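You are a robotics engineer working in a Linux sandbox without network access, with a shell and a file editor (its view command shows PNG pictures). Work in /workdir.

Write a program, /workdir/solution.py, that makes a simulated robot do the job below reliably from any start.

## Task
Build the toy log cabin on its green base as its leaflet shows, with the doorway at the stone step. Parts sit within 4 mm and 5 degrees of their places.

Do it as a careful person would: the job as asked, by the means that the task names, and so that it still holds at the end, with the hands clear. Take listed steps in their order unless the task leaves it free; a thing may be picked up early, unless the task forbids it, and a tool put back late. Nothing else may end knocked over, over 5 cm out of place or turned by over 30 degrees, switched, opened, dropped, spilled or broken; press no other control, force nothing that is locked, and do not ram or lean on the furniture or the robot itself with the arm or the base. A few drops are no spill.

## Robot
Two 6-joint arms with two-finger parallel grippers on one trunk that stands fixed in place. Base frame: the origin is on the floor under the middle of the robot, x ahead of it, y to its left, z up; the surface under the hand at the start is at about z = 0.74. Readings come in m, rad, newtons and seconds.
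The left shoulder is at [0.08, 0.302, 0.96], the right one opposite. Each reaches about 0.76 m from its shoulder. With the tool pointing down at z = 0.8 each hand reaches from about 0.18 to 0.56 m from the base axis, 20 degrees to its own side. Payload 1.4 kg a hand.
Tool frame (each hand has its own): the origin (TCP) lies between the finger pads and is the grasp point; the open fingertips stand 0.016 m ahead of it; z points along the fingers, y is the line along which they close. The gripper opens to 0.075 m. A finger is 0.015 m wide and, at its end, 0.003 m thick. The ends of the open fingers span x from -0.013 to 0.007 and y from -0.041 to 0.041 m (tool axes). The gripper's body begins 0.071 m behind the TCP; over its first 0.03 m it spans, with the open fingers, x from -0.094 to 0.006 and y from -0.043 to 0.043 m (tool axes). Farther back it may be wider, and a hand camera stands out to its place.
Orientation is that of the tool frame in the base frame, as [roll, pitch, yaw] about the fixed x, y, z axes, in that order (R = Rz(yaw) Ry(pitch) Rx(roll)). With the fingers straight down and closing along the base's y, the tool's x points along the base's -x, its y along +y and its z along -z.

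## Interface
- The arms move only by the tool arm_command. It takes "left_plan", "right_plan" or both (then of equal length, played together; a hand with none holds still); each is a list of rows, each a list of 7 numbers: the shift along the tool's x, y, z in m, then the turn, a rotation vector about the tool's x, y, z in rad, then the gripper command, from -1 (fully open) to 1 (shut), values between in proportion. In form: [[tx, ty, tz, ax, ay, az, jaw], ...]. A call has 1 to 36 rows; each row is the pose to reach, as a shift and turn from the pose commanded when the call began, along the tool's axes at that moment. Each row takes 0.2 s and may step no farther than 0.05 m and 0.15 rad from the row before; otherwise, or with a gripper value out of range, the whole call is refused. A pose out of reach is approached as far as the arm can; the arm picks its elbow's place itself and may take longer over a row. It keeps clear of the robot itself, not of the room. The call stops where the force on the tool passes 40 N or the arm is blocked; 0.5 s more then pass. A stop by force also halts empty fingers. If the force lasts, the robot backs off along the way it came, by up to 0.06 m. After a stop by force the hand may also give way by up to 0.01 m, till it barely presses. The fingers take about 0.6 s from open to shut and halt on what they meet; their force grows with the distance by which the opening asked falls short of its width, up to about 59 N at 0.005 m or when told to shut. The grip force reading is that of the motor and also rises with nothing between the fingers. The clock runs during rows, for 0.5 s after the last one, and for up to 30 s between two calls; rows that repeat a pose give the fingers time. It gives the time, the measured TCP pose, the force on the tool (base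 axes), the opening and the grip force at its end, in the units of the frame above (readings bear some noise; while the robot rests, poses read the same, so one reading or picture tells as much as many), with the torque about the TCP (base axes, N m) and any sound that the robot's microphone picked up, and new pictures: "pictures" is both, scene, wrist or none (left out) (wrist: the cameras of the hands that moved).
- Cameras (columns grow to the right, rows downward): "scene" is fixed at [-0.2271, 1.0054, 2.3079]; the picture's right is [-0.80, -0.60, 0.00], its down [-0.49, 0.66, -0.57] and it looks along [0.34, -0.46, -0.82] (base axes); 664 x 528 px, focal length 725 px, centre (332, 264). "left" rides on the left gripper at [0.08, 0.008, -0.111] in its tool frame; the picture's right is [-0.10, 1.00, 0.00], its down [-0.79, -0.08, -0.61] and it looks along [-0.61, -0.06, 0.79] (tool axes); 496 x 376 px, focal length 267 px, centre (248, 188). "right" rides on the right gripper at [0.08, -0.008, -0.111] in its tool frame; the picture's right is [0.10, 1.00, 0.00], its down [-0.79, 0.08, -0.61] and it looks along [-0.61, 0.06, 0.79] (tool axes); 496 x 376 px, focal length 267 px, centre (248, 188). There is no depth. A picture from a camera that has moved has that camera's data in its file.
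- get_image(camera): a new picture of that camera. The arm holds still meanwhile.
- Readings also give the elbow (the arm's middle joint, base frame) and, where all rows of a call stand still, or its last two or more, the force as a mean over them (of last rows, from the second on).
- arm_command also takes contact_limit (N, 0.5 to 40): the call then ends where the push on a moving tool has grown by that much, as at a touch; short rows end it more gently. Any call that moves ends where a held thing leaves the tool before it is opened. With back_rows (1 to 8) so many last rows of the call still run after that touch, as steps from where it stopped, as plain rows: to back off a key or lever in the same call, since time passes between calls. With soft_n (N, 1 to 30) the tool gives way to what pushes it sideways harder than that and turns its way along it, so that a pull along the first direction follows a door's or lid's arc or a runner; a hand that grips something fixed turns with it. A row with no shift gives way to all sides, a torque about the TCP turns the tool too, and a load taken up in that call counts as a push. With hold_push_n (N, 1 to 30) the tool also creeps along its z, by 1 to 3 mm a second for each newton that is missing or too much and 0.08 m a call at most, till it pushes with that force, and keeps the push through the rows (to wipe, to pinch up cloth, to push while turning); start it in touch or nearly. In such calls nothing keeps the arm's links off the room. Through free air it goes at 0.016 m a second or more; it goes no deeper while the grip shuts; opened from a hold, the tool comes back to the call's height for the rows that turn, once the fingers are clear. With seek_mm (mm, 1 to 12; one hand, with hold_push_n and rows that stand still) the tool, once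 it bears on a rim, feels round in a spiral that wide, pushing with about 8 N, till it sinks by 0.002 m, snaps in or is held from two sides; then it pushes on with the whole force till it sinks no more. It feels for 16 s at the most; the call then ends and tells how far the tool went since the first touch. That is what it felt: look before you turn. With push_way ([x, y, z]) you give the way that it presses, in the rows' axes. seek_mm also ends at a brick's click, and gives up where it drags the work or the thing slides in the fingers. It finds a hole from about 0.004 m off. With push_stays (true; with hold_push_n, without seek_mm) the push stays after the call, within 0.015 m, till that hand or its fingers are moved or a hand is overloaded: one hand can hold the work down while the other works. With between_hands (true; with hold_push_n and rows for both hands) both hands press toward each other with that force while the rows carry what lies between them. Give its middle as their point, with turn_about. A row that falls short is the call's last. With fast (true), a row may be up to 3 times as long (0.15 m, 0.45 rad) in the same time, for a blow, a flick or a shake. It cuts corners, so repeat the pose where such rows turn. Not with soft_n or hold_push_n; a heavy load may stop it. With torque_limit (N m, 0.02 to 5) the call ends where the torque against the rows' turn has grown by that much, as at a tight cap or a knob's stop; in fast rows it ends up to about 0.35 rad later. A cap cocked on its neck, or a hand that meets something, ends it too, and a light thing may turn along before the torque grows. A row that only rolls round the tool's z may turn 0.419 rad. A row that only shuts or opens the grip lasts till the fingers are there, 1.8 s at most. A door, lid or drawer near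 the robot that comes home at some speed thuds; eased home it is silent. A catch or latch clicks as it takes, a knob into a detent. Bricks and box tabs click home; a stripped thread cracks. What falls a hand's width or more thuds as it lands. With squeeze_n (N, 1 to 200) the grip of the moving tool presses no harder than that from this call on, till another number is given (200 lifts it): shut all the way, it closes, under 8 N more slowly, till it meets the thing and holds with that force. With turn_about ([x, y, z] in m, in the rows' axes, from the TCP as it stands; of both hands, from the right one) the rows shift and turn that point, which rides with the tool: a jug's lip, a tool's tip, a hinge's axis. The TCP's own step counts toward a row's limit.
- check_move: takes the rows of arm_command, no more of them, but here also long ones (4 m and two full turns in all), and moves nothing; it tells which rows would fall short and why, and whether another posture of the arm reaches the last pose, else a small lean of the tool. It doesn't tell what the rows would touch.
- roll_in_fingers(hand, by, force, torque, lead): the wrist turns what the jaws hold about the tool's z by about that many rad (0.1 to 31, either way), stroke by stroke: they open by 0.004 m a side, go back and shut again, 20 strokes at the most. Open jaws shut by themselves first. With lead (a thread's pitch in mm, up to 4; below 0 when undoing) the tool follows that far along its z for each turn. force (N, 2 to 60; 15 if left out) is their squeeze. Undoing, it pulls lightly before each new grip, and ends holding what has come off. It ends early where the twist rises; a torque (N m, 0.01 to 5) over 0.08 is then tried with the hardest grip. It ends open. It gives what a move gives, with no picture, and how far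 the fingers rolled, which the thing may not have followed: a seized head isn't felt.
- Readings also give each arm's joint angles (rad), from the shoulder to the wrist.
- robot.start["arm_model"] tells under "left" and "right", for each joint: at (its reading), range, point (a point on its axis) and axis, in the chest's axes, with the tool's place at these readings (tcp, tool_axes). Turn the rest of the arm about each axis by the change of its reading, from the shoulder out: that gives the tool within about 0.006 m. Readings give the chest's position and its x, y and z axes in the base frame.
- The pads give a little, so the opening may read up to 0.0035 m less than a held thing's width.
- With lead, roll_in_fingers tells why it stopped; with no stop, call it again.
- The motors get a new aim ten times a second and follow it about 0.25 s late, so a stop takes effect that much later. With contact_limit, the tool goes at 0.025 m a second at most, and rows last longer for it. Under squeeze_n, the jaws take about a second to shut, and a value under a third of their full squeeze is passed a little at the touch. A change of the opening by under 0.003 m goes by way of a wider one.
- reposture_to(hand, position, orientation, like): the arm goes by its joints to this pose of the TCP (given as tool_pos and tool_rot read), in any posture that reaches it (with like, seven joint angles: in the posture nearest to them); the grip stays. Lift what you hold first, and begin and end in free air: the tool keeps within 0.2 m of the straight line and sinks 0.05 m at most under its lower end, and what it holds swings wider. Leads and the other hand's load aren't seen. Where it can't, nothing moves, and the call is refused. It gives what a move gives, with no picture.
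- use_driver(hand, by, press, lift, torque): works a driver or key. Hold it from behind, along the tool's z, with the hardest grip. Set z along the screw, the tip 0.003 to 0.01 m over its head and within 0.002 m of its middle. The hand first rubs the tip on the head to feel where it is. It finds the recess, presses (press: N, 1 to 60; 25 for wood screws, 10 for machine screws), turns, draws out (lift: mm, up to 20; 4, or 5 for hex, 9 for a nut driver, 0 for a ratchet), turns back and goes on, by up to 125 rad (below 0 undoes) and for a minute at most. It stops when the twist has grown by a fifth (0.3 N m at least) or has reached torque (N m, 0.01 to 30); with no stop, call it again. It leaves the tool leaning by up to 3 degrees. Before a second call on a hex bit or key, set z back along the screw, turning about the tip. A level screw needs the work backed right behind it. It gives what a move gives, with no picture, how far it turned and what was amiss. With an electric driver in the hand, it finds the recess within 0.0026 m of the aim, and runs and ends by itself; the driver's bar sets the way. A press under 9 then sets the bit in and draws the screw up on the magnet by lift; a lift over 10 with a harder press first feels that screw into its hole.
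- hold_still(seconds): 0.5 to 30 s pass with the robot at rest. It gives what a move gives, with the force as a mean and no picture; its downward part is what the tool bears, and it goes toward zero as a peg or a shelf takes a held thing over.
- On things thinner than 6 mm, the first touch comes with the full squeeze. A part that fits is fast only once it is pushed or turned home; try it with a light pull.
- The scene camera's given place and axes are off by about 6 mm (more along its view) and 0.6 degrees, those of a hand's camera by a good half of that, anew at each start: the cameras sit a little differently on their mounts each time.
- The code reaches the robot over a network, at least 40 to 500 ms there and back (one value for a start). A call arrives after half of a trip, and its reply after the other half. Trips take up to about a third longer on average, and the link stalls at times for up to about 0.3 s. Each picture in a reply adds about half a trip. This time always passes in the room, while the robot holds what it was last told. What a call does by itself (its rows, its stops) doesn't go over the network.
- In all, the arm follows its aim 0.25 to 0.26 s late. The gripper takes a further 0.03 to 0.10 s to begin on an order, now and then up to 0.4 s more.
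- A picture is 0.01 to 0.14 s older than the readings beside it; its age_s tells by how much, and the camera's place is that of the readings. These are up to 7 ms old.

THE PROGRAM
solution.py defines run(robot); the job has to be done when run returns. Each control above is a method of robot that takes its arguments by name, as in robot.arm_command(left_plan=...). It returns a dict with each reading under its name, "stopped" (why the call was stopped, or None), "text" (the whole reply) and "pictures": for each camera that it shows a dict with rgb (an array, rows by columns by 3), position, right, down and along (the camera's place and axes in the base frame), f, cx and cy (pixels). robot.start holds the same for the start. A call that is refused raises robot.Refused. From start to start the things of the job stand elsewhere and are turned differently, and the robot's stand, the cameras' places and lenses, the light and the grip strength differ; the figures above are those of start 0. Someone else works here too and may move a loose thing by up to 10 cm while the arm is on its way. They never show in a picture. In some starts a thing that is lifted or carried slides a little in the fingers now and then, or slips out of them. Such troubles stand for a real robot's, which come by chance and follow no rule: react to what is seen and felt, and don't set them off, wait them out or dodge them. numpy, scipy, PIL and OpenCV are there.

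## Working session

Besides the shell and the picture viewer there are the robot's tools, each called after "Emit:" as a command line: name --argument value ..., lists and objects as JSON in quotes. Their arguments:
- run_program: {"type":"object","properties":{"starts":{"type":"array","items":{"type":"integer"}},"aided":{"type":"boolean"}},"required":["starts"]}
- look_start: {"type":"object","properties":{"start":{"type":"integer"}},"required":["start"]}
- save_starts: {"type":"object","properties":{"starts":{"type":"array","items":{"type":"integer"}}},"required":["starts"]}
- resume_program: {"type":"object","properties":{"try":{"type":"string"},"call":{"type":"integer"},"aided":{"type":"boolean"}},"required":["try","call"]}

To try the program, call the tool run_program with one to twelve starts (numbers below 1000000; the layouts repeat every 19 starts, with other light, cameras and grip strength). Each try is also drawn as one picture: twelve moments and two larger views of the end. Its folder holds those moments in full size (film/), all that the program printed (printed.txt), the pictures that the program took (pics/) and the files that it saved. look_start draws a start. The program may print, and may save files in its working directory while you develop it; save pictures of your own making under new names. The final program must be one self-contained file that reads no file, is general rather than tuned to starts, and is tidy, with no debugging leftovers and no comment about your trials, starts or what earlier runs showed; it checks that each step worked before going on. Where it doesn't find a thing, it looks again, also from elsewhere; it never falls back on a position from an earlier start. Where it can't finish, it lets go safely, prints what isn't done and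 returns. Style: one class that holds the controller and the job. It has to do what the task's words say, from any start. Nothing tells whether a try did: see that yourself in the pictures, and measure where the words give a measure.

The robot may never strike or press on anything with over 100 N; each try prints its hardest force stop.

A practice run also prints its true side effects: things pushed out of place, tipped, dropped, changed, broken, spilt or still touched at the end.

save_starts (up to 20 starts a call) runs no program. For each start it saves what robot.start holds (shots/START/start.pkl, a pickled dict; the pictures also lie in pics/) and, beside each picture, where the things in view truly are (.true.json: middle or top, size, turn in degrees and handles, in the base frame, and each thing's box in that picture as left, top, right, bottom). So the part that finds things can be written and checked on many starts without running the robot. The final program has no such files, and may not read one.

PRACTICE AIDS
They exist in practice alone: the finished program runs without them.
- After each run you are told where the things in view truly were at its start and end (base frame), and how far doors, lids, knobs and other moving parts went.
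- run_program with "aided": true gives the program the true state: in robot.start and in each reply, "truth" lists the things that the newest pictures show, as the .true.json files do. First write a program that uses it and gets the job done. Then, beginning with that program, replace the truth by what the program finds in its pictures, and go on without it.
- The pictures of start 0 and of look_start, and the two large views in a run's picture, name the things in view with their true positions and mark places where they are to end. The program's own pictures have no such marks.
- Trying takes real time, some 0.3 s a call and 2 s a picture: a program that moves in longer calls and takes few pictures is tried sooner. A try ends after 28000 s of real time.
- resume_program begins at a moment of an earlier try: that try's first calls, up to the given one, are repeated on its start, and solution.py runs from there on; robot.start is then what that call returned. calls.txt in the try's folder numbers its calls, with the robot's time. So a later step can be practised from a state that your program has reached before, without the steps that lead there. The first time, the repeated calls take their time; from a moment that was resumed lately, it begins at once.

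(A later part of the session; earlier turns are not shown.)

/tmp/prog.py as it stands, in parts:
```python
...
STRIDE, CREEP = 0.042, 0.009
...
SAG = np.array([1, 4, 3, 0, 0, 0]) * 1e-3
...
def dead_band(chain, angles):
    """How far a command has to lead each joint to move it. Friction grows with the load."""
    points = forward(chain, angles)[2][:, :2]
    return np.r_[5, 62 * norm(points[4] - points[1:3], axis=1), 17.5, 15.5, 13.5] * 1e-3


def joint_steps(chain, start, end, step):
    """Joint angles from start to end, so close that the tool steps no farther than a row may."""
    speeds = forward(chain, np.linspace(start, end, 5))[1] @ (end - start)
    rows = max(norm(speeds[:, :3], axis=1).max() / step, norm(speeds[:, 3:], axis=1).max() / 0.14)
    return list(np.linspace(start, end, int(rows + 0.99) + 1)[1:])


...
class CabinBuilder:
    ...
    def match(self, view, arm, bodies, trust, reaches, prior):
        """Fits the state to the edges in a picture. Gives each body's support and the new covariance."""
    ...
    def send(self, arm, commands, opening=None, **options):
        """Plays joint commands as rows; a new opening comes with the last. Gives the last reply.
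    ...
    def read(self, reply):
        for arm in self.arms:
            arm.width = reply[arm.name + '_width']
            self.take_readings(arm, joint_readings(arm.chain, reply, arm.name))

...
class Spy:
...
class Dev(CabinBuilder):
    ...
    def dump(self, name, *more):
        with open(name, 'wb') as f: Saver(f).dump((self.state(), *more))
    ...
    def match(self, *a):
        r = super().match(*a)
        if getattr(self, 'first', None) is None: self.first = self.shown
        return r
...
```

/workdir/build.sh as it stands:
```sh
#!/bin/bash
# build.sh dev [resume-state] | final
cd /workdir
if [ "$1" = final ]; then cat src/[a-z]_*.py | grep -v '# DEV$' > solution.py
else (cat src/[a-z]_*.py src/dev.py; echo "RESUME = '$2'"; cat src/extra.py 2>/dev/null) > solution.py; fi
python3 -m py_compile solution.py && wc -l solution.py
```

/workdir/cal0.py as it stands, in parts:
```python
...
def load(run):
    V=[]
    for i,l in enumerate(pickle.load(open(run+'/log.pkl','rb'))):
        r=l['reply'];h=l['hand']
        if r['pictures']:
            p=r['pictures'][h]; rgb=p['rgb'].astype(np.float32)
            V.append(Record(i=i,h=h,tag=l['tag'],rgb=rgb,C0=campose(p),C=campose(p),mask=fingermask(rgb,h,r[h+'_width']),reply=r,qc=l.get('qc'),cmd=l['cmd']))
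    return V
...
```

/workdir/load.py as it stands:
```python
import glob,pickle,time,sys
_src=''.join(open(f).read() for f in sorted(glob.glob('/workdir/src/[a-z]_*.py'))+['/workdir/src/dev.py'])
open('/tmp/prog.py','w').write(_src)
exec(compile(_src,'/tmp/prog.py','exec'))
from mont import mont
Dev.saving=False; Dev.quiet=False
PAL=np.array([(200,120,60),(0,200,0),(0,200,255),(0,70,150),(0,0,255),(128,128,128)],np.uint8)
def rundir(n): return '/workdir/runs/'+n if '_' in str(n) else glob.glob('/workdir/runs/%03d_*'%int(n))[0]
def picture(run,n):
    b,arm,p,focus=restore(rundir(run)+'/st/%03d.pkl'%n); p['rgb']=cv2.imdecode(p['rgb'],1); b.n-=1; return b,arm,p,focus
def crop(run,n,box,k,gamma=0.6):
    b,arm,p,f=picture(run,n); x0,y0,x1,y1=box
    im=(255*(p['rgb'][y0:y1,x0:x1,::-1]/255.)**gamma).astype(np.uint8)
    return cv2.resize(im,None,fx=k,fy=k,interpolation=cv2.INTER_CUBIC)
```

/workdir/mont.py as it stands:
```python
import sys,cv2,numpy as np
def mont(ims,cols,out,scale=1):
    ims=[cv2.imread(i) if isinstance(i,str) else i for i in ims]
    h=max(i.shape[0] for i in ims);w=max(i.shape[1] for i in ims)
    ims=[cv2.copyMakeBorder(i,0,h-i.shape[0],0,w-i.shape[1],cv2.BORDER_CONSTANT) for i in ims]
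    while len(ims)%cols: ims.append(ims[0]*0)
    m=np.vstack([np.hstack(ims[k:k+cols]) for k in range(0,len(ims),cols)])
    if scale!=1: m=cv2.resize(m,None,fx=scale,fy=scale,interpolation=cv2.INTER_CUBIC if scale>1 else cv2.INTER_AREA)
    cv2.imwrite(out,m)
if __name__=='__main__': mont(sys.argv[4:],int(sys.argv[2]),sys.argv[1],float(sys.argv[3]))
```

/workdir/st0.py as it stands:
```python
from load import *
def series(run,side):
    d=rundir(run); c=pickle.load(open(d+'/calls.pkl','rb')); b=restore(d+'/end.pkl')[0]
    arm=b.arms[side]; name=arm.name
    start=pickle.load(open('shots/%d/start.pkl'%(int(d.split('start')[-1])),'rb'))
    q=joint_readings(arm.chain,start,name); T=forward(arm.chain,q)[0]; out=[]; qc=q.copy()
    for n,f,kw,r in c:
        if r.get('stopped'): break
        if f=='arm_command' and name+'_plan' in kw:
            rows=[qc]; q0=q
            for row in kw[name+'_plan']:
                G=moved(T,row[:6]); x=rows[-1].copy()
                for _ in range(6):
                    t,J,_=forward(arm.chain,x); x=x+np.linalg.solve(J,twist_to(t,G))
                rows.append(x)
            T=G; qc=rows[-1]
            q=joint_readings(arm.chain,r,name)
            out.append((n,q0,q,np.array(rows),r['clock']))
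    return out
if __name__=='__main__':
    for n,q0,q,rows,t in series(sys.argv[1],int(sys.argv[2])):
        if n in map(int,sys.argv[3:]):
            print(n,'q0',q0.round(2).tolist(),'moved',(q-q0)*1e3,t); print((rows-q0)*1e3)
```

View /workdir/v/a.png

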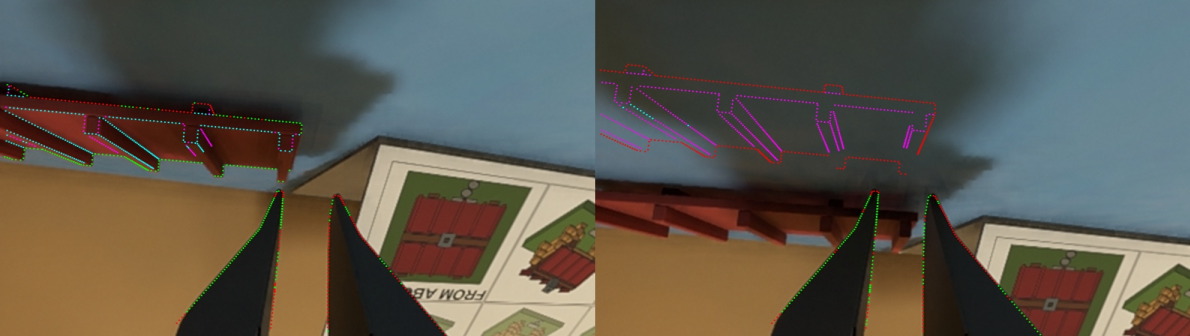

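```bash
cd /workdir && cat > src/extra.py <<'E'
def run(robot):
    spy=Spy(robot); b=Dev(spy); b.lines=[]; arm=b.arms[1]; out=[]
    def go(cmds):
        q0=arm.angles.copy(); r=b.send(arm,cmds); b.read(r); return q0,r
    rng=np.random.default_rng(0)
    for q3 in (0.85,0.7,0.62,0.55):
        home=np.array([-0.05,1.12+(0.6-q3)/2,q3,0.35+(0.6-q3)/2,1.39,-0.14])
        go(joint_steps(arm.chain,arm.command,home,0.03)+[home]*2)
        for style in 'ABCD':
            for i in range(8):
                d=np.zeros(6); d[2]=(1 if arm.angles[2]<q3 else -1)*rng.uniform(.012,.04)
                if i>=4: d[1]=d[3]=-d[2]/2
                here=arm.angles.copy(); lead=np.sign(d)*dead_band(arm.chain,here)-SAG
                a,z=here+lead,here+d+lead
                def ramp(p,q,s): return list(np.linspace(p,q,int(abs(q-p)[2]/s)+2)[1:])
                if style=='A': c=joint_steps(arm.chain,arm.command,a,STRIDE)+joint_steps(arm.chain,a,z,CREEP)+[z]
                if style=='B': c=ramp(arm.command,a,.006)+ramp(a,z,.006)+[z]
                if style=='C': c=joint_steps(arm.chain,arm.command,a,STRIDE)+[a]*2+joint_steps(arm.chain,a,z,CREEP)+[z]*4
                if style=='D': c=ramp(arm.command,a,.015)+ramp(a,z,.015)+[z]
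                c=[x for p,q in zip([arm.command]+c,c) for x in (joint_steps(arm.chain,p,q,STRIDE) or [q])]
                q0,r=go(c); q1=arm.angles.copy(); f=r['right_contact_force']
                if i%2: b.read(spy.hold_still(seconds=0.5))
                out.append((q3,style,i,len(c),d,q1-q0-d,arm.angles-q1,f,r['stopped']))
                if r['stopped']: break
    pickle.dump(out,open('out.pkl','wb')); pickle.dump(spy.log, open('calls.pkl', 'wb'))
    go(joint_steps(arm.chain,arm.command,np.array([-0.3,-0.1,2.0,1.2,1.55,-0.15]),0.03))
E
./build.sh dev
```

```text
1899 solution.py
```

Emit:
run_program --starts '[1]' --aided true

```text
start 1: the program ran to its end; ended at 381 s after 197 calls; force stops 0; side effects: none; picture: runs/014_start1/film.png
truly, at the start (base frame, m): cabin base middle [0.422, -0.024, 0.756], turned 161.0 degrees; short log middle [0.337, 0.472, 0.75], turned -150.0 degrees; short log middle [0.419, 0.469, 0.75], turned -144.0 degrees; long log middle [0.325, 0.287, 0.75], turned -108.0 degrees; medium log middle [0.379, -0.196, 0.75], turned -12.0 degrees; medium log middle [0.372, -0.264, 0.75], turned 5.0 degrees; short log middle [0.531, 0.359, 0.75], turned -179.0 degrees; short log middle [0.586, 0.47, 0.75], turned -140.0 degrees; long log middle [0.396, 0.2, 0.75], turned -92.0 degrees; medium log middle [0.396, -0.314, 0.75], turned 2.0 degrees; medium log middle [0.432, -0.363, 0.75], turned -5.0 degrees; long log middle [0.452, 0.2, 0.75], turned -89.0 degrees; long log middle [0.543, 0.215, 0.75], turned -83.0 degrees; gable middle [0.524, -0.495, 0.765], turned -105.0 degrees; roof panel middle [0.562, -0.256, 0.749], turned -91.0 degrees; gable middle [0.382, -0.517, 0.765], turned 32.0 degrees
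truly, at the end (base frame, m): cabin base middle [0.422, -0.024, 0.756], turned 161.0 degrees; short log middle [0.337, 0.472, 0.75], turned -150.0 degrees; short log middle [0.419, 0.469, 0.75], turned -144.0 degrees; long log middle [0.325, 0.287, 0.75], turned -108.0 degrees; medium log middle [0.379, -0.196, 0.75], turned -12.0 degrees; medium log middle [0.372, -0.264, 0.75], turned 5.0 degrees; short log middle [0.531, 0.359, 0.75], turned -179.0 degrees; short log middle [0.586, 0.47, 0.75], turned -140.0 degrees; long log middle [0.396, 0.2, 0.75], turned -92.0 degrees; medium log middle [0.396, -0.314, 0.75], turned 2.0 degrees; medium log middle [0.432, -0.363, 0.75], turned -5.0 degrees; long log middle [0.452, 0.2, 0.75], turned -89.0 degrees; long log middle [0.543, 0.215, 0.75], turned -83.0 degrees; gable middle [0.524, -0.495, 0.765], turned -105.0 degrees; roof panel middle [0.562, -0.256, 0.749], turned -91.0 degrees; gable middle [0.382, -0.517, 0.765], turned 32.0 degrees
```

```bash
cd /workdir && python3 - <<'E'
import pickle,numpy as np
np.set_printoptions(precision=0,suppress=True,linewidth=200)
o=pickle.load(open('runs/014_start1/out.pkl','rb'))
for q3 in (0.85,0.7,0.62,0.55):
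    for s in 'ABCD':
        r=[x for x in o if x[0]==q3 and x[1]==s]
        print(q3,s,'rows',np.mean([x[3] for x in r]).round(),' '.join('%d:%s'%(x[4][2]*1e3,(x[5][1:4]*1e3).round().astype(int).tolist()) for x in r).replace(', ',','),'after',max(abs(x[6]).max() for x in r).round(4)*1e3)
E
```

```text
0.85 A rows 3.0 -29:[-5,-1,-1] 19:[7,19,6] -13:[-3,-6,-3] 12:[5,15,5] -34:[-6,7,-16] 37:[5,9,6] -28:[-5,10,-14] -32:[-2,1,-11] after 2.9
0.85 B rows 11.0 27:[7,5,10] -38:[-9,-12,-7] 34:[7,26,6] -12:[-3,-12,-4] -36:[-5,4,-11] 12:[7,-2,13] 32:[7,4,4] -16:[-5,7,-16] after 0.5
0.85 C rows 8.0 -36:[-4,3,4] 27:[8,-6,7] 20:[2,17,1] -23:[-5,-26,-4] 12:[7,-1,11] 15:[7,1,6] -30:[-4,3,-10] 30:[6,1,13] after 0.8
0.85 D rows 6.0 -29:[-7,-17,-11] 22:[7,18,7] -39:[-8,0,-7] 39:[9,8,7] -31:[-3,3,-11] 30:[1,14,2] -31:[-1,-1,-9] -22:[0,-3,-9] after 1.1
0.7 A rows 4.0 -15:[-8,-16,-4] 32:[11,14,12] -26:[-13,-11,-11] 20:[13,17,12] -25:[-5,-4,-14] 36:[5,9,6] -38:[-4,0,-9] -22:[-7,5,-8] after 3.2
0.7 B rows 11.0 28:[17,22,8] -21:[-8,-5,-9] -28:[-5,-2,-5] 21:[8,30,10] -22:[-8,11,-16] -36:[-10,16,-20] 18:[9,-3,14] -29:[-6,11,-19] after 1.4
0.7 C rows 8.0 14:[12,8,14] -35:[-12,-3,-11] 34:[15,22,9] -18:[-11,-10,-11] -36:[-7,7,-13] 13:[-2,21,-4] -21:[-5,7,-14] 16:[5,5,8] after 0.8
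0.7 D rows 6.0 -24:[-12,-17,-7] 34:[14,16,9] -18:[-11,-8,-11] -13:[-1,-9,1] 23:[6,6,11] -17:[-10,8,-14] 14:[7,3,10] -28:[-9,14,-16] after 1.4
0.62 A rows 3.0 -20:[-8,-13,-6] 30:[17,22,9] -17:[-10,-17,-5] 38:[19,36,6] -22:[-9,22,-15] -14:[-8,12,-8] -29:[-9,13,-17] -37:[-9,12,-17] after 9.0
0.62 B rows 12.0 -24:[-12,-19,-6] 38:[22,17,11] -25:[-17,-14,-16] -23:[-6,-15,-4] 29:[2,13,4] -39:[-17,31,-30] 38:[8,-3,15] -24:[-8,9,-13] after 3.4
0.62 C rows 9.0 -33:[-5,15,-2] 25:[21,16,11] -26:[-13,13,-13] -34:[-11,-4,-9] 23:[1,12,5] -32:[-12,17,-19] -31:[-11,23,-13] 38:[6,2,14] after 0.9
0.62 D rows 6.0 -15:[-17,-17,-11] -32:[-14,9,-13] 37:[23,15,13] -39:[-15,-2,-14] 12:[2,14,5] -36:[-5,5,-16] 39:[3,9,7] -38:[-8,14,-17] after 1.9
0.55 A rows 4.0 -16:[-5,0,3] -39:[-2,9,-3] 36:[20,5,16] -35:[-21,5,-18] 25:[0,13,8] -18:[-13,18,-20] -34:[-15,24,-21] -37:[-14,24,-22] after 1.7
0.55 B rows 9.0 -19:[3,-27,5] 27:[10,22,-2] -24:[-15,10,-16] -38:[-10,-11,-7] 13:[12,-7,18] 32:[1,8,2] 29:[0,21,-2] -12:[-12,21,-20] after 0.7
0.55 C rows 8.0 -32:[-7,9,-4] -12:[-4,3,-3] -33:[-9,-10,-8] 26:[17,32,3] -38:[-12,20,-21] -13:[1,13,2] -35:[-14,23,-22] -13:[1,-4,1] after 1.5
0.55 D rows 5.0 21:[11,52,0] -24:[-3,-2,-4] -39:[-7,-16,-3] 27:[15,46,4] -19:[-9,26,-13] -18:[-4,8,-6] -36:[-11,18,-22] -18:[-6,11,-6] after 1.1
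```

```bash
cd /workdir && cp runs/013_start1/end.pkl runs/014_start1/ && cat > st2.py <<'E'
from st0 import *
np.set_printoptions(precision=0)
S=series('014_start1',1)
for n,q0,q,rows,t in S[66:84]:
    print(n,len(rows)-1,q0[1:4].round(2).tolist(),'e0',(rows[0]-q0)[1:4]*1e3,'cmd',(rows[-1]-q0)[1:4]*1e3,'moved',(q-q0)[1:4]*1e3,'e1',(rows[-1]-q)[1:4]*1e3)
c=pickle.load(open('runs/014_start1/calls.pkl','rb'))
for n,f,kw,r in c[99:112]: print(n,f,r['right_joint angles'],r['right_tool_pos'],r['right_tool_rot'],r['right_contact_force'])
E
python3 st2.py
```

```text
99 3 [1.08, 0.7, 0.26] e0 [ 41. -38.  33.] cmd [ 30. -83.  80.] moved [ -0. -71.  57.] e1 [ 31. -12.  23.]
100 4 [1.08, 0.63, 0.32] e0 [ 31. -12.  23.] cmd [ -4. -44.  -0.] moved [ -8. -33.  -6.] e1 [  4. -11.   6.]
101 4 [1.07, 0.6, 0.31] e0 [  4. -11.   6.] cmd [-4. 48. -0.] moved [17. 53.  9.] e1 [-21.  -4.  -9.]
103 3 [1.09, 0.65, 0.32] e0 [-21.  -4.  -9.] cmd [ -4. -41.   0.] moved [-10. -35.  -4.] e1 [ 6. -6.  5.]
104 4 [1.08, 0.62, 0.32] e0 [ 6. -6.  5.] cmd [-4. 56. -0.] moved [19. 75.  6.] e1 [-23. -19.  -6.]
106 3 [1.1, 0.69, 0.32] e0 [-23. -19.  -6.] cmd [ 38. -37.  23.] moved [-2.  8. -9.] e1 [ 40. -45.  33.]
107 3 [1.09, 0.7, 0.31] e0 [ 40. -45.  33.] cmd [ 39. -39.  25.] moved [-1. -3. -1.] e1 [ 40. -36.  26.]
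109 3 [1.09, 0.7, 0.31] e0 [ 40. -36.  26.] cmd [ 47. -54.  33.] moved [  7. -18.  -2.] e1 [ 40. -37.  35.]
110 3 [1.1, 0.68, 0.31] e0 [ 40. -37.  35.] cmd [ 50. -62.  36.] moved [ 10. -26.   2.] e1 [ 41. -36.  35.]
112 8 [1.11, 0.65, 0.31] e0 [ 41. -36.  35.] cmd [ -3. -50.   2.] moved [-11. -45.  -5.] e1 [ 8. -5.  6.]
113 12 [1.1, 0.61, 0.31] e0 [ 8. -5.  6.] cmd [-4. 56. -0.] moved [22. 56. 11.] e1 [-26.   1. -11.]
115 10 [1.12, 0.66, 0.32] e0 [-26.   1. -11.] cmd [ -5. -49.  -1.] moved [-18. -39. -16.] e1 [ 13. -10.  16.]
116 8 [1.1, 0.62, 0.3] e0 [ 13. -10.  16.] cmd [ -4. -48.  -0.] moved [ -6. -39.  -4.] e1 [ 2. -9.  4.]
118 10 [1.1, 0.59, 0.3] e0 [ 2. -9.  4.] cmd [-53.  44. -32.] moved [-12.  39. -10.] e1 [-41.   5. -22.]
119 13 [1.08, 0.63, 0.29] e0 [-41.   5. -22.] cmd [ 51. -64.  37.] moved [  3.  -9. -10.] e1 [ 48. -55.  48.]
121 20 [1.09, 0.62, 0.28] e0 [ 48. -55.  48.] cmd [-58.  54. -36.] moved [-10.  33.  -3.] e1 [-48.  21. -32.]
122 14 [1.08, 0.65, 0.27] e0 [-48.  21. -32.] cmd [ 44. -49.  30.] moved [  5. -16.  -1.] e1 [ 39. -33.  31.]
124 9 [1.08, 0.63, 0.27] e0 [ 39. -33.  31.] cmd [ -4. -57.  -0.] moved [ -5. -18.  -2.] e1 [  1. -39.   2.]
100 arm_command [-0.059, 1.072, 0.0, 0.599, 0.312, 1.408, -0.129] [0.7632, -0.32, 0.9866] [-3.006, 1.162, -2.875] [-5.0, 0.0, -0.5]
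101 arm_command [-0.059, 1.087, 0.0, 0.651, 0.321, 1.408, -0.129] [0.7559, -0.3204, 0.9498] [-3.058, 1.087, -2.925] [12.0, -1.4, 0.5]
102 hold_still [-0.059, 1.087, 0.0, 0.651, 0.321, 1.408, -0.129] [0.7559, -0.3204, 0.9499] [-3.058, 1.087, -2.925] [11.3, -1.0, 0.9]
103 arm_command [-0.061, 1.077, 0.0, 0.616, 0.316, 1.408, -0.129] [0.7608, -0.3211, 0.9733] [-3.025, 1.134, -2.895] [-2.2, 0.2, 0.1]
104 arm_command [-0.061, 1.096, 0.0, 0.691, 0.323, 1.408, -0.129] [0.7497, -0.3206, 0.9263] [-3.084, 1.039, -2.948] [15.2, -1.2, 0.4]
105 hold_still [-0.061, 1.091, 0.0, 0.7, 0.318, 1.408, -0.129] [0.7493, -0.3209, 0.9264] [-3.084, 1.04, -2.947] [-5.5, 0.1, -3.5]
106 arm_command [-0.061, 1.094, 0.0, 0.7, 0.314, 1.408, -0.131] [0.75, -0.3215, 0.926] [-3.083, 1.042, -2.946] [-20.2, 1.3, -2.4]
107 arm_command [-0.063, 1.093, 0.0, 0.696, 0.312, 1.408, -0.131] [0.7506, -0.3217, 0.928] [-3.081, 1.046, -2.945] [-19.7, 2.4, -1.4]
108 hold_still [-0.063, 1.094, 0.0, 0.695, 0.312, 1.408, -0.131] [0.7507, -0.3217, 0.928] [-3.081, 1.046, -2.945] [-20.7, 1.7, -1.7]
109 arm_command [-0.063, 1.1, 0.0, 0.679, 0.311, 1.408, -0.131] [0.7534, -0.322, 0.9315] [-3.073, 1.059, -2.939] [-21.5, 1.5, -2.2]
110 arm_command [-0.063, 1.11, 0.0, 0.653, 0.312, 1.408, -0.131] [0.7566, -0.3222, 0.936] [-3.066, 1.072, -2.934] [-19.7, 1.3, -2.4]
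111 hold_still [-0.063, 1.11, 0.0, 0.651, 0.314, 1.408, -0.131] [0.7565, -0.3223, 0.9358] [-3.066, 1.072, -2.934] [-20.5, 1.1, -2.2]
112 arm_command [-0.063, 1.098, 0.0, 0.607, 0.307, 1.408, -0.129] [0.7631, -0.3225, 0.9646] [-3.028, 1.131, -2.899] [-11.5, 2.3, -2.2]
```

```bash
cd /workdir && grep -n "plan\|STOP\|SLIP\|forget" runs/013_start8/log.txt | cut -c1-250 | head -50
```

```text
184:c36 p28 plan long log left 0.2 [0.314, 0.202] (-12, 0, 0, 0, 0, 0) seat 0
240:c51 p35 plan long log left 15.6 [0.179, 0.198] (70, 0, 0, -10, -24, 0) [0.39, 0.32]
265:c57 p37 STOP stopped in row 22 (left hand): the held thing left the tool; the commanded pose is now the measured one []
267:c58 p37 SLIPPED
268:c59 p37 forget long log
333:c73 p47 plan short log left 0.2 [0.327, 0.334] (0, 0, 90, 0, 0, 0) seat 1
377:c85 p53 plan short log left 0.4 [0.241, 0.323] (0, 0, 90, -10, 0, 0) seat 2
421:c99 p59 plan medium log right 0.3 [0.231, -0.396] (-3, 0, 0, -10, 0, 0) seat 3
837:c268 p93 plan medium log left 0.1 [0.42, -0.067] (-3, 0, 0, 10, 0, 0) seat 3
889:c283 p100 plan medium log right 0.3 [0.257, -0.322] (-3, 0, 0, -10, 0, 0) seat 4
1320:c461 p135 plan medium log left 0.1 [0.419, -0.072] (-3, 0, 0, 10, 0, 0) seat 4
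1395:c486 p144 plan long log left 0.0 [0.425, 0.208] (-12, 0, 0, 0, 0, 0) seat 5
1470:c505 p153 plan long log left 0.0 [0.328, -0.022] (-12, 0, 0, 0, 0, 0) seat 5
1513:c517 p159 plan short log left 0.3 [0.262, 0.422] (0, 0, 90, -10, 0, 0) seat 6
1555:c530 p165 plan short log left 11.4 [0.182, 0.392] (-20, 0, 0, 40, 24, 0) [0.47, 0.08]
1601:c543 p171 plan short log left 0.0 [0.468, 0.082] (0, 0, 90, 0, 0, 0) seat 7
1649:c557 p177 plan medium log right 0.3 [0.207, -0.254] (-3, 0, 0, -10, 0, 0) seat 8
1661:c559 p178 plan medium log right 0.8 [0.207, -0.254] (-3, 0, 0, -20, 0, 0) seat 8
1702:c565 p182 plan medium log right 0.9 [0.227, -0.261] (-3, 0, 0, -10, -8, 0) seat 8
1719:c566 p183 plan medium log right 0.9 [0.227, -0.261] (-3, 0, 0, -10, 8, 0) seat 8
1730:c567 p184 plan medium log right 1.1 [0.227, -0.261] (-18, 0, 0, -10, 0, 0) seat 8
1742:c568 p185 plan medium log right 1.3 [0.227, -0.261] (15, 0, 0, -10, 0, 0) seat 8
1769:c571 p187 plan medium log right 1.4 [0.207, -0.254] (-3, 0, 0, -20, 8, 0) seat 8
1780:c572 p188 plan medium log right 1.7 [0.242, -0.265] (-18, 0, 0, -10, 8, 0) seat 8
1794:c574 p190 forget medium log
1925:c595 p209 plan medium log right 0.3 [0.209, -0.183] (-3, 0, 0, -10, 0, 0) seat 8
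1938:c596 p210 plan medium log right 0.8 [0.269, -0.184] (-3, 0, 0, -20, 0, 0) seat 8
1947:c597 p211 plan medium log right 0.9 [0.208, -0.183] (-3, 0, 0, -10, -8, 0) seat 8
1960:c598 p212 plan medium log right 0.9 [0.269, -0.184] (-3, 0, 0, -10, 8, 0) seat 8
```

```bash
cd /workdir && grep -n "plan\|STOP\|SLIP\|forget" runs/013_start6/log.txt | cut -c1-190 | head -40
```

```text
156:c34 p23 plan short log left 4.2 [0.359, 0.295] (20, 0, 0, 45, 0, 0) seat 0
219:c50 p30 plan short log right 0.4 [0.35, -0.041] (0, 0, 90, 20, 0, 0) seat 0
275:c65 p36 plan short log left 0.5 [0.396, 0.398] (0, 0, 90, 20, 0, 0) seat 1
326:c82 p43 plan long log right 0.2 [0.326, 0.068] (-12, 0, 0, 0, 0, 0) seat 2
380:c97 p50 plan medium log right 0.0 [0.423, -0.2] (-3, 0, 0, 10, 0, 0) seat 3
418:c108 p56 plan medium log right 0.3 [0.406, -0.382] (-3, 0, 0, 20, 0, 0) seat 4
459:c120 p62 plan short log left 4.3 [0.462, 0.391] (20, 0, 0, 40, 8, 0) seat 5
507:c137 p68 plan short log left 0.6 [0.623, 0.397] (0, 0, 90, 20, 0, 0) seat 6
522:c140 p70 forget long log
523:c140 p70 forget chimney
524:c140 p70 forget short log
561:c146 p75 plan short log left 0.8 [0.622, 0.397] (0, 0, 90, 20, 0, 0) seat 6
634:c172 p85 plan long log left 0.3 [0.41, 0.201] (-12, 0, 0, 20, 0, 0) seat 7
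687:c188 p92 plan medium log right 0.4 [0.384, -0.299] (-3, 0, 0, 10, 0, 0) seat 8
741:c206 p99 plan medium log right 0.3 [0.416, -0.262] (-3, 0, 0, 20, 0, 0) seat 9
781:c218 p105 plan long log left 0.9 [0.477, 0.197] (-12, 0, 0, 30, 0, 0) seat 10
827:c232 p111 plan long log left 0.3 [0.562, 0.233] (-12, 0, 0, 20, 0, 0) seat 11
879:c247 p118 plan gable right 0.0 [0.51, -0.472] (-14, 0, 0, 10, 0, 0) seat 12
936:c263 p125 plan gable right 2.7 [0.436, -0.555] (15, 0, 0, 20, 0, 0) seat 13
954:c269 p127 STOP stopped in row 24 (right hand): the force on the tool passed its limit at 40 N (the readings are from after the stop); the commanded pose is now the measured one []
957:c271 p128 forget ridge beam
958:c271 p128 forget roof panel
959:c271 p128 forget chimney
963:c272 p128 STOP stopped in row 4 (right hand): the force on the tool passed its limit at 40 N (the readings are from after the stop); the commanded pose is now the measured one []
1021:c288 p136 plan ridge beam right 14.0 [0.713, -0.055] (-74, 0, 0, 45, 0, -15) [0.43, -0.32]
1029:c289 p137 forget chimney
1080:c303 p140 plan ridge beam right 10.2 [0.714, -0.055] (-14, 0, 0, 50, 0, -30) seat 14
1090:c305 p141 forget ridge beam
1094:c306 p141 STOP stopped in row 5 (right hand): the force on the tool passed its limit at 40 N (the readings are from after the stop); the commanded pose is now the measured one []
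1101:c308 p142 forget chimney
1105:c309 p142 STOP stopped in row 5 (right hand): the force on the tool passed its limit at 40 N (the readings are from after the stop); the commanded pose is now the measured one []
1114:c312 p143 STOP None ['left hand out of reach, approached as far as the arm can: row 13 (row 13: the arm would meet the other arm; short by 0.018 m and 0.105 rad)']
1132:c315 p146 STOP None ['left hand out of reach, approached as far as the arm can: row 8 (row 8: the arm would meet the other arm; short by 0.003 m and 0.017 rad)']
1141:c319 p147 STOP stopped in row 4 (right hand): the force on the tool passed its limit at 40 N (the readings are from after the stop); the commanded pose is now the measured one []
1148:c321 p148 forget medium log
1154:c322 p149 forget chimney
1178:c327 p153 forget roof panel
1179:c327 p153 forget roof panel
1184:c328 p153 STOP None ["left hand out of reach, approached as far as the arm can: row 1 (row 1: the arm can't take that pose from this posture; short by 0.006 m and 0.017 rad)"]
1198:c331 p155 plan ridge beam right 14.8 [0.716, -0.051] (-72, 0, 0, 40, -16, 0) [0.35, -0.2]
```

```bash
cd /workdir && python3 -c "
from mont import mont
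mont(['runs/013_start8/st/%03d.jpg'%n for n in (36,178,182)]+['runs/013_start6/st/%03d.jpg'%n for n in (69,70,139)],3,'v/a.png',0.6)"; sed -n '507,526p' runs/013_start6/log.txt | cut -c1-220;  sed -n '156,219p' runs/013_start6/log.txt | grep -v "miss\|drive" | cut -c1-200
```

```text
c137 p68 plan short log left 0.6 [0.623, 0.397] (0, 0, 90, 20, 0, 0) seat 6
c137 p68 travel 2 0
c138 p68 drive 21 [-1 -1  1 -1  1  1] [ -5.  -16.9 -11.5  -0.8   4.2   4.7] 
c138 p69 fit han:0.78 lon:1.0 chi:1.0/0.04 sho:0.99
c138 p69 seen left 0.5s [-12.3   1.2  -6.9  -0.2  -2.3  -0. ]
c138 p69 miss [23.9 -3.2 17.3  0.4  3.9  0.5] [ 3.4 -0.8  2.5  0.1  1.3  0.2]
c138 p69 miss [23.9 -3.2 17.3  0.4  3.9  0.5] [ 3.4 -0.8  2.5  0.1  1.3  0.2]
c139 p69 drive 6 [ 1  1  1  0 -1 -1] [-3.5 -0.7  8.6 -0.  -2.1  1.5] 
c139 p69 miss [-3.7 -1.5 -2.  -0.1 -0.5  0.1] [-0.5 -0.4 -0.3 -0.  -0.2  0. ]
c140 p69 drive 1 [0 0 0 0 0 0] [-0. -0.  0.  0.  0.  0.] 
c140 p70 fit han:0.76 lon:0.02/0.6 chi:0.16/0.53 sho:0.08/0.73
c140 p70 refit short log 0.42 [  1.  -22.2   0.    0.   -0.   -2.1]
c140 p70 refit short log 0.09 [ 0.3  1.   0.  -0.  -0.   0.8]
c140 p70 refit short log 0.07 [-5.3  0.3 -0.  -0.   0.   0.1]
c140 p70 refit short log 0.09 [ 5.   0.9 -0.  -0.  -0.  -0.5]
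c140 p70 forget long log
c140 p70 forget chimney
c140 p70 forget short log
c140 p70 new short log 0.89 0.45 0
c140 p70 seen left 1.6s [-0. -0. -0.  0. -0. -0.]
c34 p23 plan short log left 4.2 [0.359, 0.295] (20, 0, 0, 45, 0, 0) seat 0
c34 p23 travel 1 0
c35 p23 travel 1 0
c36 p24 fit han:0.63 bas:0.36 lon:1.0 lon:0.89 med:0.95 lon:0.89 roo:1.0 rid:0.91 med:1.0/0.12 med:0.99 med:1.0 lon:0.77 sho:0.92
c36 p24 seen left 0.6s [ 1.6 -0.  -1.2 -0.2  0.4  0.3]
c38 p24 gripped 19.6 of 21.0
c39 p25 fit han:0.6 bas:0.55 lon:0.99 lon:0.85 med:0.95 lon:0.94 roo:1.0 rid:0.94 med:1.0/0.17 med:0.98 med:1.0 lon:0.86 sho:0.99 roo:0.98
c39 p25 seen left 0.6s [ 0.1 -0.3 -0.1 -0.  -0.   0.1] held [ 0.2  0.4 -0.2  0.  -0.5  0.2]
c39 p25 travel 1 0
c40 p26 fit han:0.55 bas:0.28 med:0.96 roo:1.0 rid:0.81 med:0.79/0.28 med:0.74 med:0.53 sho:0.85 roo:0.47
c40 p26 refit base 0.33 [ 0.1  0.3 -0.  -0.  -0.  -0.4]
c40 p26 refit base 0.32 [-0.   0.3 -0.  -0.  -0.  -0.4]
c40 p26 refit base 0.31 [-3.9  0.5 -0.   0.  -0.   0. ]
c40 p26 refit base 0.33 [ 0.2  0.3 -0.  -0.  -0.  -0.4]
c40 p26 seen left 2.3s [-0.2 -0.2 -0.5 -0.1  0.3 -0.1] held [ 0.4  0.3 -0.1 -0.1 -0.4  0.1]
c40 p26 travel 1 0
c41 p27 fit han:0.57 bas:0.36/0.04 lon:0.91 lon:0.97 med:1.0 lon:0.96 chi:0.75 roo:0.83 rid:0.91/0.45 med:0.63 lon:0.92 sho:0.72 roo:0.95
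c41 p27 refit base 0.44 [ 0.1 -6.3  0.  -0.   0.  -0.9]
c41 p27 refit base 0.41 [ 0.  -6.1  0.  -0.   0.  -0.9]
c41 p27 refit base 0.13 [-8.1 -6.7 -0.  -0.   0.  -0.3]
c41 p27 refit base 0.15 [-3.5 -6.3  0.  -0.   0.  -0.5]
c41 p27 seen left 2.9s [ 1.   2.5  0.3 -0.3  0.   0.2] held [ 0.7  0.2 -0.1 -0.  -0.4 -0. ]
c44 p28 fit han:0.58 bas:0.33/0.04 lon:0.81 lon:1.0 med:1.0 lon:1.0 chi:0.68 roo:0.89/0.06 rid:0.9/0.52 med:0.78 lon:0.82 sho:0.72 roo:0.95
c44 p28 refit base 0.38 [ 0.5 -7.6  0.  -0.   0.  -1. ]
c44 p28 refit base 0.48 [ 0.4 -7.1  0.  -0.   0.  -1. ]
c44 p28 refit base 0.1 [-8.7 -7.6 -0.  -0.   0.  -0.7]
c44 p28 refit base 0.11 [-5.5 -7.5  0.  -0.   0.  -0.7]
c44 p28 seen left 2.5s [-0.3 -1.5 -0.   0.3 -0.2 -0.1] held [ 0.4  0.2 -0.2  0.1 -0.2 -0.1]
c48 p29 fit han:0.62 bas:0.37 lon:0.6 lon:1.0 med:1.0 lon:0.91 chi:0.56 roo:0.81/0.1 rid:0.86/0.61 med:0.52 lon:0.64 sho:0.96 roo:0.93/0.06
c48 p29 refit base 0.43 [-0.1 -1.8  0.  -0.   0.  -0.3]
c48 p29 refit base 0.44 [-0.1 -1.8  0.  -0.   0.  -0.3]
c48 p29 refit base 0.19 [-9.5 -2.   0.  -0.   0.   0.3]
c48 p29 refit base 0.43 [-0.  -1.8  0.  -0.   0.  -0.3]
c48 p29 seen left 2.9s [-0.1  0.1 -0.  -0.  -0.   0. ] held [ 0.   0.2 -0.2  0.1  0.1  0.1]
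c48 p29 lower [ 0.2  0.9  0.2  0.5  0.8 -0.1] 0.96
c50 p30 fit han:0.47 bas:0.45 lon:0.73 lon:1.0 med:0.89 lon:0.99 chi:0.75 roo:0.95 rid:1.0/0.13 med:0.83 lon:0.96 sho:0.95 roo:0.96
c50 p30 seen left 0.7s [ 0.6  0.2 -0.3  0.1  0.2  0.2]
c50 p30 survey 1 16
c50 p30 plan short log right 0.4 [0.35, -0.041] (0, 0, 90, 20, 0, 0) seat 0
```

View /workdir/v/a.png

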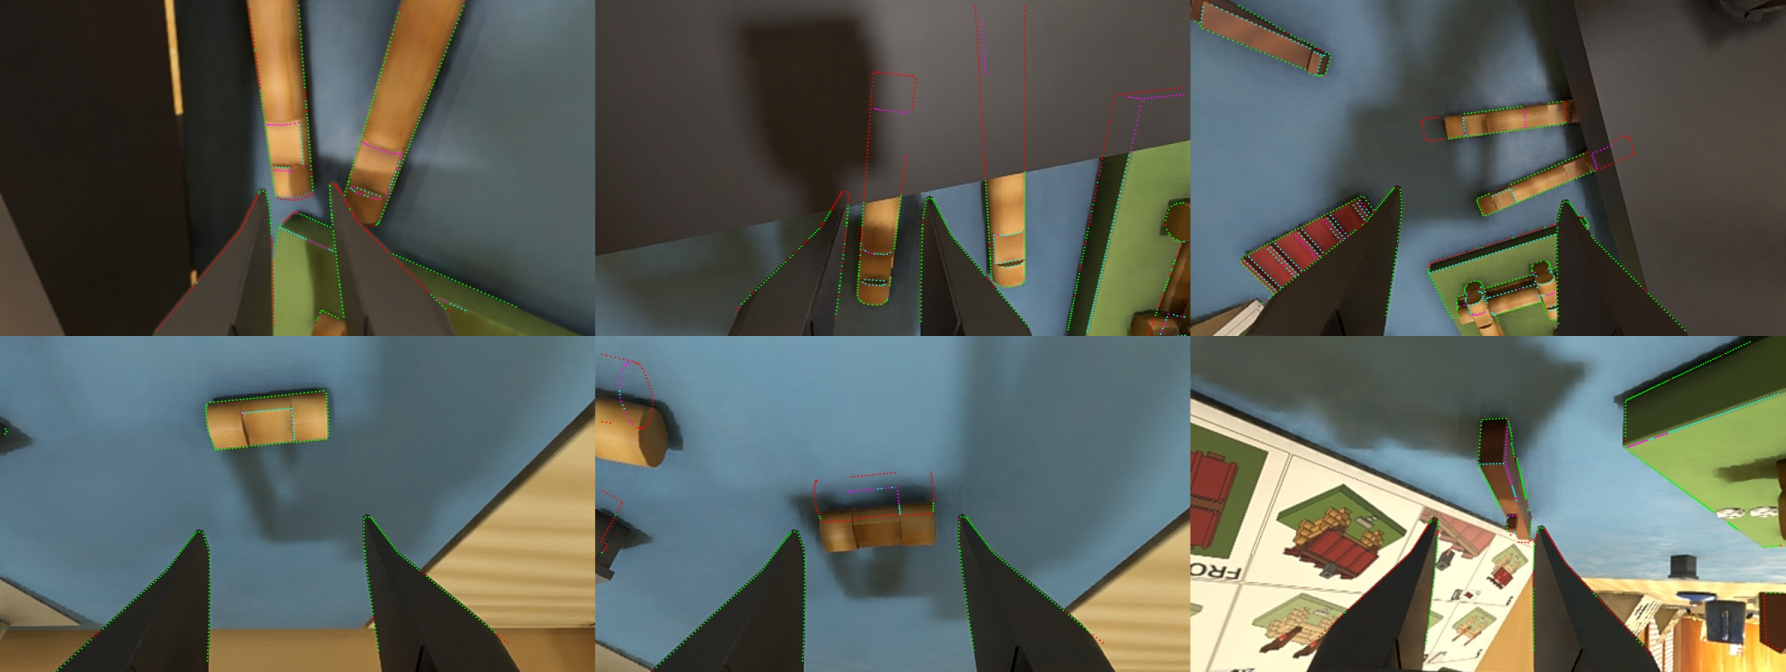

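```bash
cd /workdir && cat > sw0.py <<'E'
import pickle,re,sys,numpy as np
rows=[]
for run in sys.argv[1:]:
    c={n:(f,kw,r) for n,f,kw,r in pickle.load(open('runs/%s/calls.pkl'%run,'rb'))}
    for l in open('runs/%s/log.txt'%run):
        m=re.match(r'c(\d+) p(\d+) seen (\w+) \S+ \[([^\]]*)\]',l)
        if m and int(m[2])>8:
            n=int(m[1]); f,kw,r=c[n]; t=np.array(m[4].split(),float)
            if f!='arm_command': continue
            plan=np.array(kw[m[3]+'_plan']); q=r[m[3]+'_joint angles']
            rows.append((q[3],len(plan),np.linalg.norm(t[:3]),np.linalg.norm(t[3:]),np.linalg.norm(r[m[3]+'_contact_force']),n,int(run.split('start')[1])))
R=np.array(rows); np.set_printoptions(precision=2,suppress=True,linewidth=200)
for lo,hi in ((0,.5),(.5,.6),(.6,.7),(.7,.8),(.8,1),(1,1.3),(1.3,3)):
    for name,k in (('long',R[:,1]>8),('short',R[:,1]<=8)):
        k=k&(R[:,0]>lo)&(R[:,0]<=hi)
        if k.any(): print(lo,hi,name,k.sum(),'mm 50/90/max',np.percentile(R[k,2],[50,90,100]),'deg',np.percentile(R[k,3],[50,90,100]),'force',np.percentile(R[k,4],[50,90,100]))
print(R[R[:,2]>6])
E
python3 sw0.py 013_start1 013_start3 013_start6 013_start8;  python3 -c "
from mont import mont
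mont(['runs/013_start6/st/%03d.jpg'%n for n in (24,26,27,28,29,30)],3,'v/a.png',0.6)"
```

```text
0 0.5 long 10 mm 50/90/max [1.59 3.03 7.5 ] deg [0.28 0.68 1.68] force [ 6.09 13.37 13.77]
0 0.5 short 5 mm 50/90/max [0.64 2.6  3.59] deg [0.17 0.7  0.81] force [ 8.17 15.41 15.52]
0.5 0.6 long 10 mm 50/90/max [1.85 4.35 4.7 ] deg [0.22 0.59 0.99] force [15.6  17.55 18.39]
0.5 0.6 short 6 mm 50/90/max [0.62 3.59 5.19] deg [0.07 0.7  0.94] force [14.9  18.14 18.39]
0.6 0.7 long 15 mm 50/90/max [1.5  3.91 4.32] deg [0.3  0.59 0.9 ] force [13.8  19.06 23.19]
0.6 0.7 short 18 mm 50/90/max [0.98 2.18 6.03] deg [0.2  0.33 1.28] force [ 6.92 18.4  20.06]
0.7 0.8 long 18 mm 50/90/max [ 1.18  3.23 14.15] deg [0.26 0.7  2.31] force [ 5.34 18.42 19.9 ]
0.7 0.8 short 28 mm 50/90/max [0.81 1.51 2.05] deg [0.14 0.24 0.57] force [ 5.02 12.67 17.54]
0.8 1 long 29 mm 50/90/max [1.57 2.8  4.68] deg [0.3  0.52 0.63] force [ 3.8  16.06 19.12]
0.8 1 short 131 mm 50/90/max [0.75 1.85 3.11] deg [0.14 0.32 0.5 ] force [ 5.43 14.36 19.94]
1 1.3 long 62 mm 50/90/max [1.56 3.23 6.41] deg [0.26 0.56 1.22] force [10.39 15.22 16.57]
1 1.3 short 147 mm 50/90/max [0.78 1.55 2.78] deg [0.14 0.3  0.37] force [ 4.48  6.84 16.93]
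1.3 3 long 165 mm 50/90/max [1.23 3.17 6.14] deg [0.33 0.69 1.42] force [ 5.03  9.88 13.25]
1.3 3 short 181 mm 50/90/max [0.7  1.41 3.35] deg [0.14 0.33 0.84] force [ 5.    7.95 13.06]
[[  1.11  11.     6.41   1.14  13.46  14.     1.  ]
 [  0.39  21.     7.5    1.68   2.79 405.     3.  ]
 [  0.71  21.    14.15   2.31  19.9  138.     6.  ]
 [  0.63   7.     6.03   1.28  20.06 285.     6.  ]
 [  1.19  12.     6.29   1.22  13.84 287.     6.  ]
 [  2.04  11.     6.14   1.42   5.99  16.     8.  ]]
```

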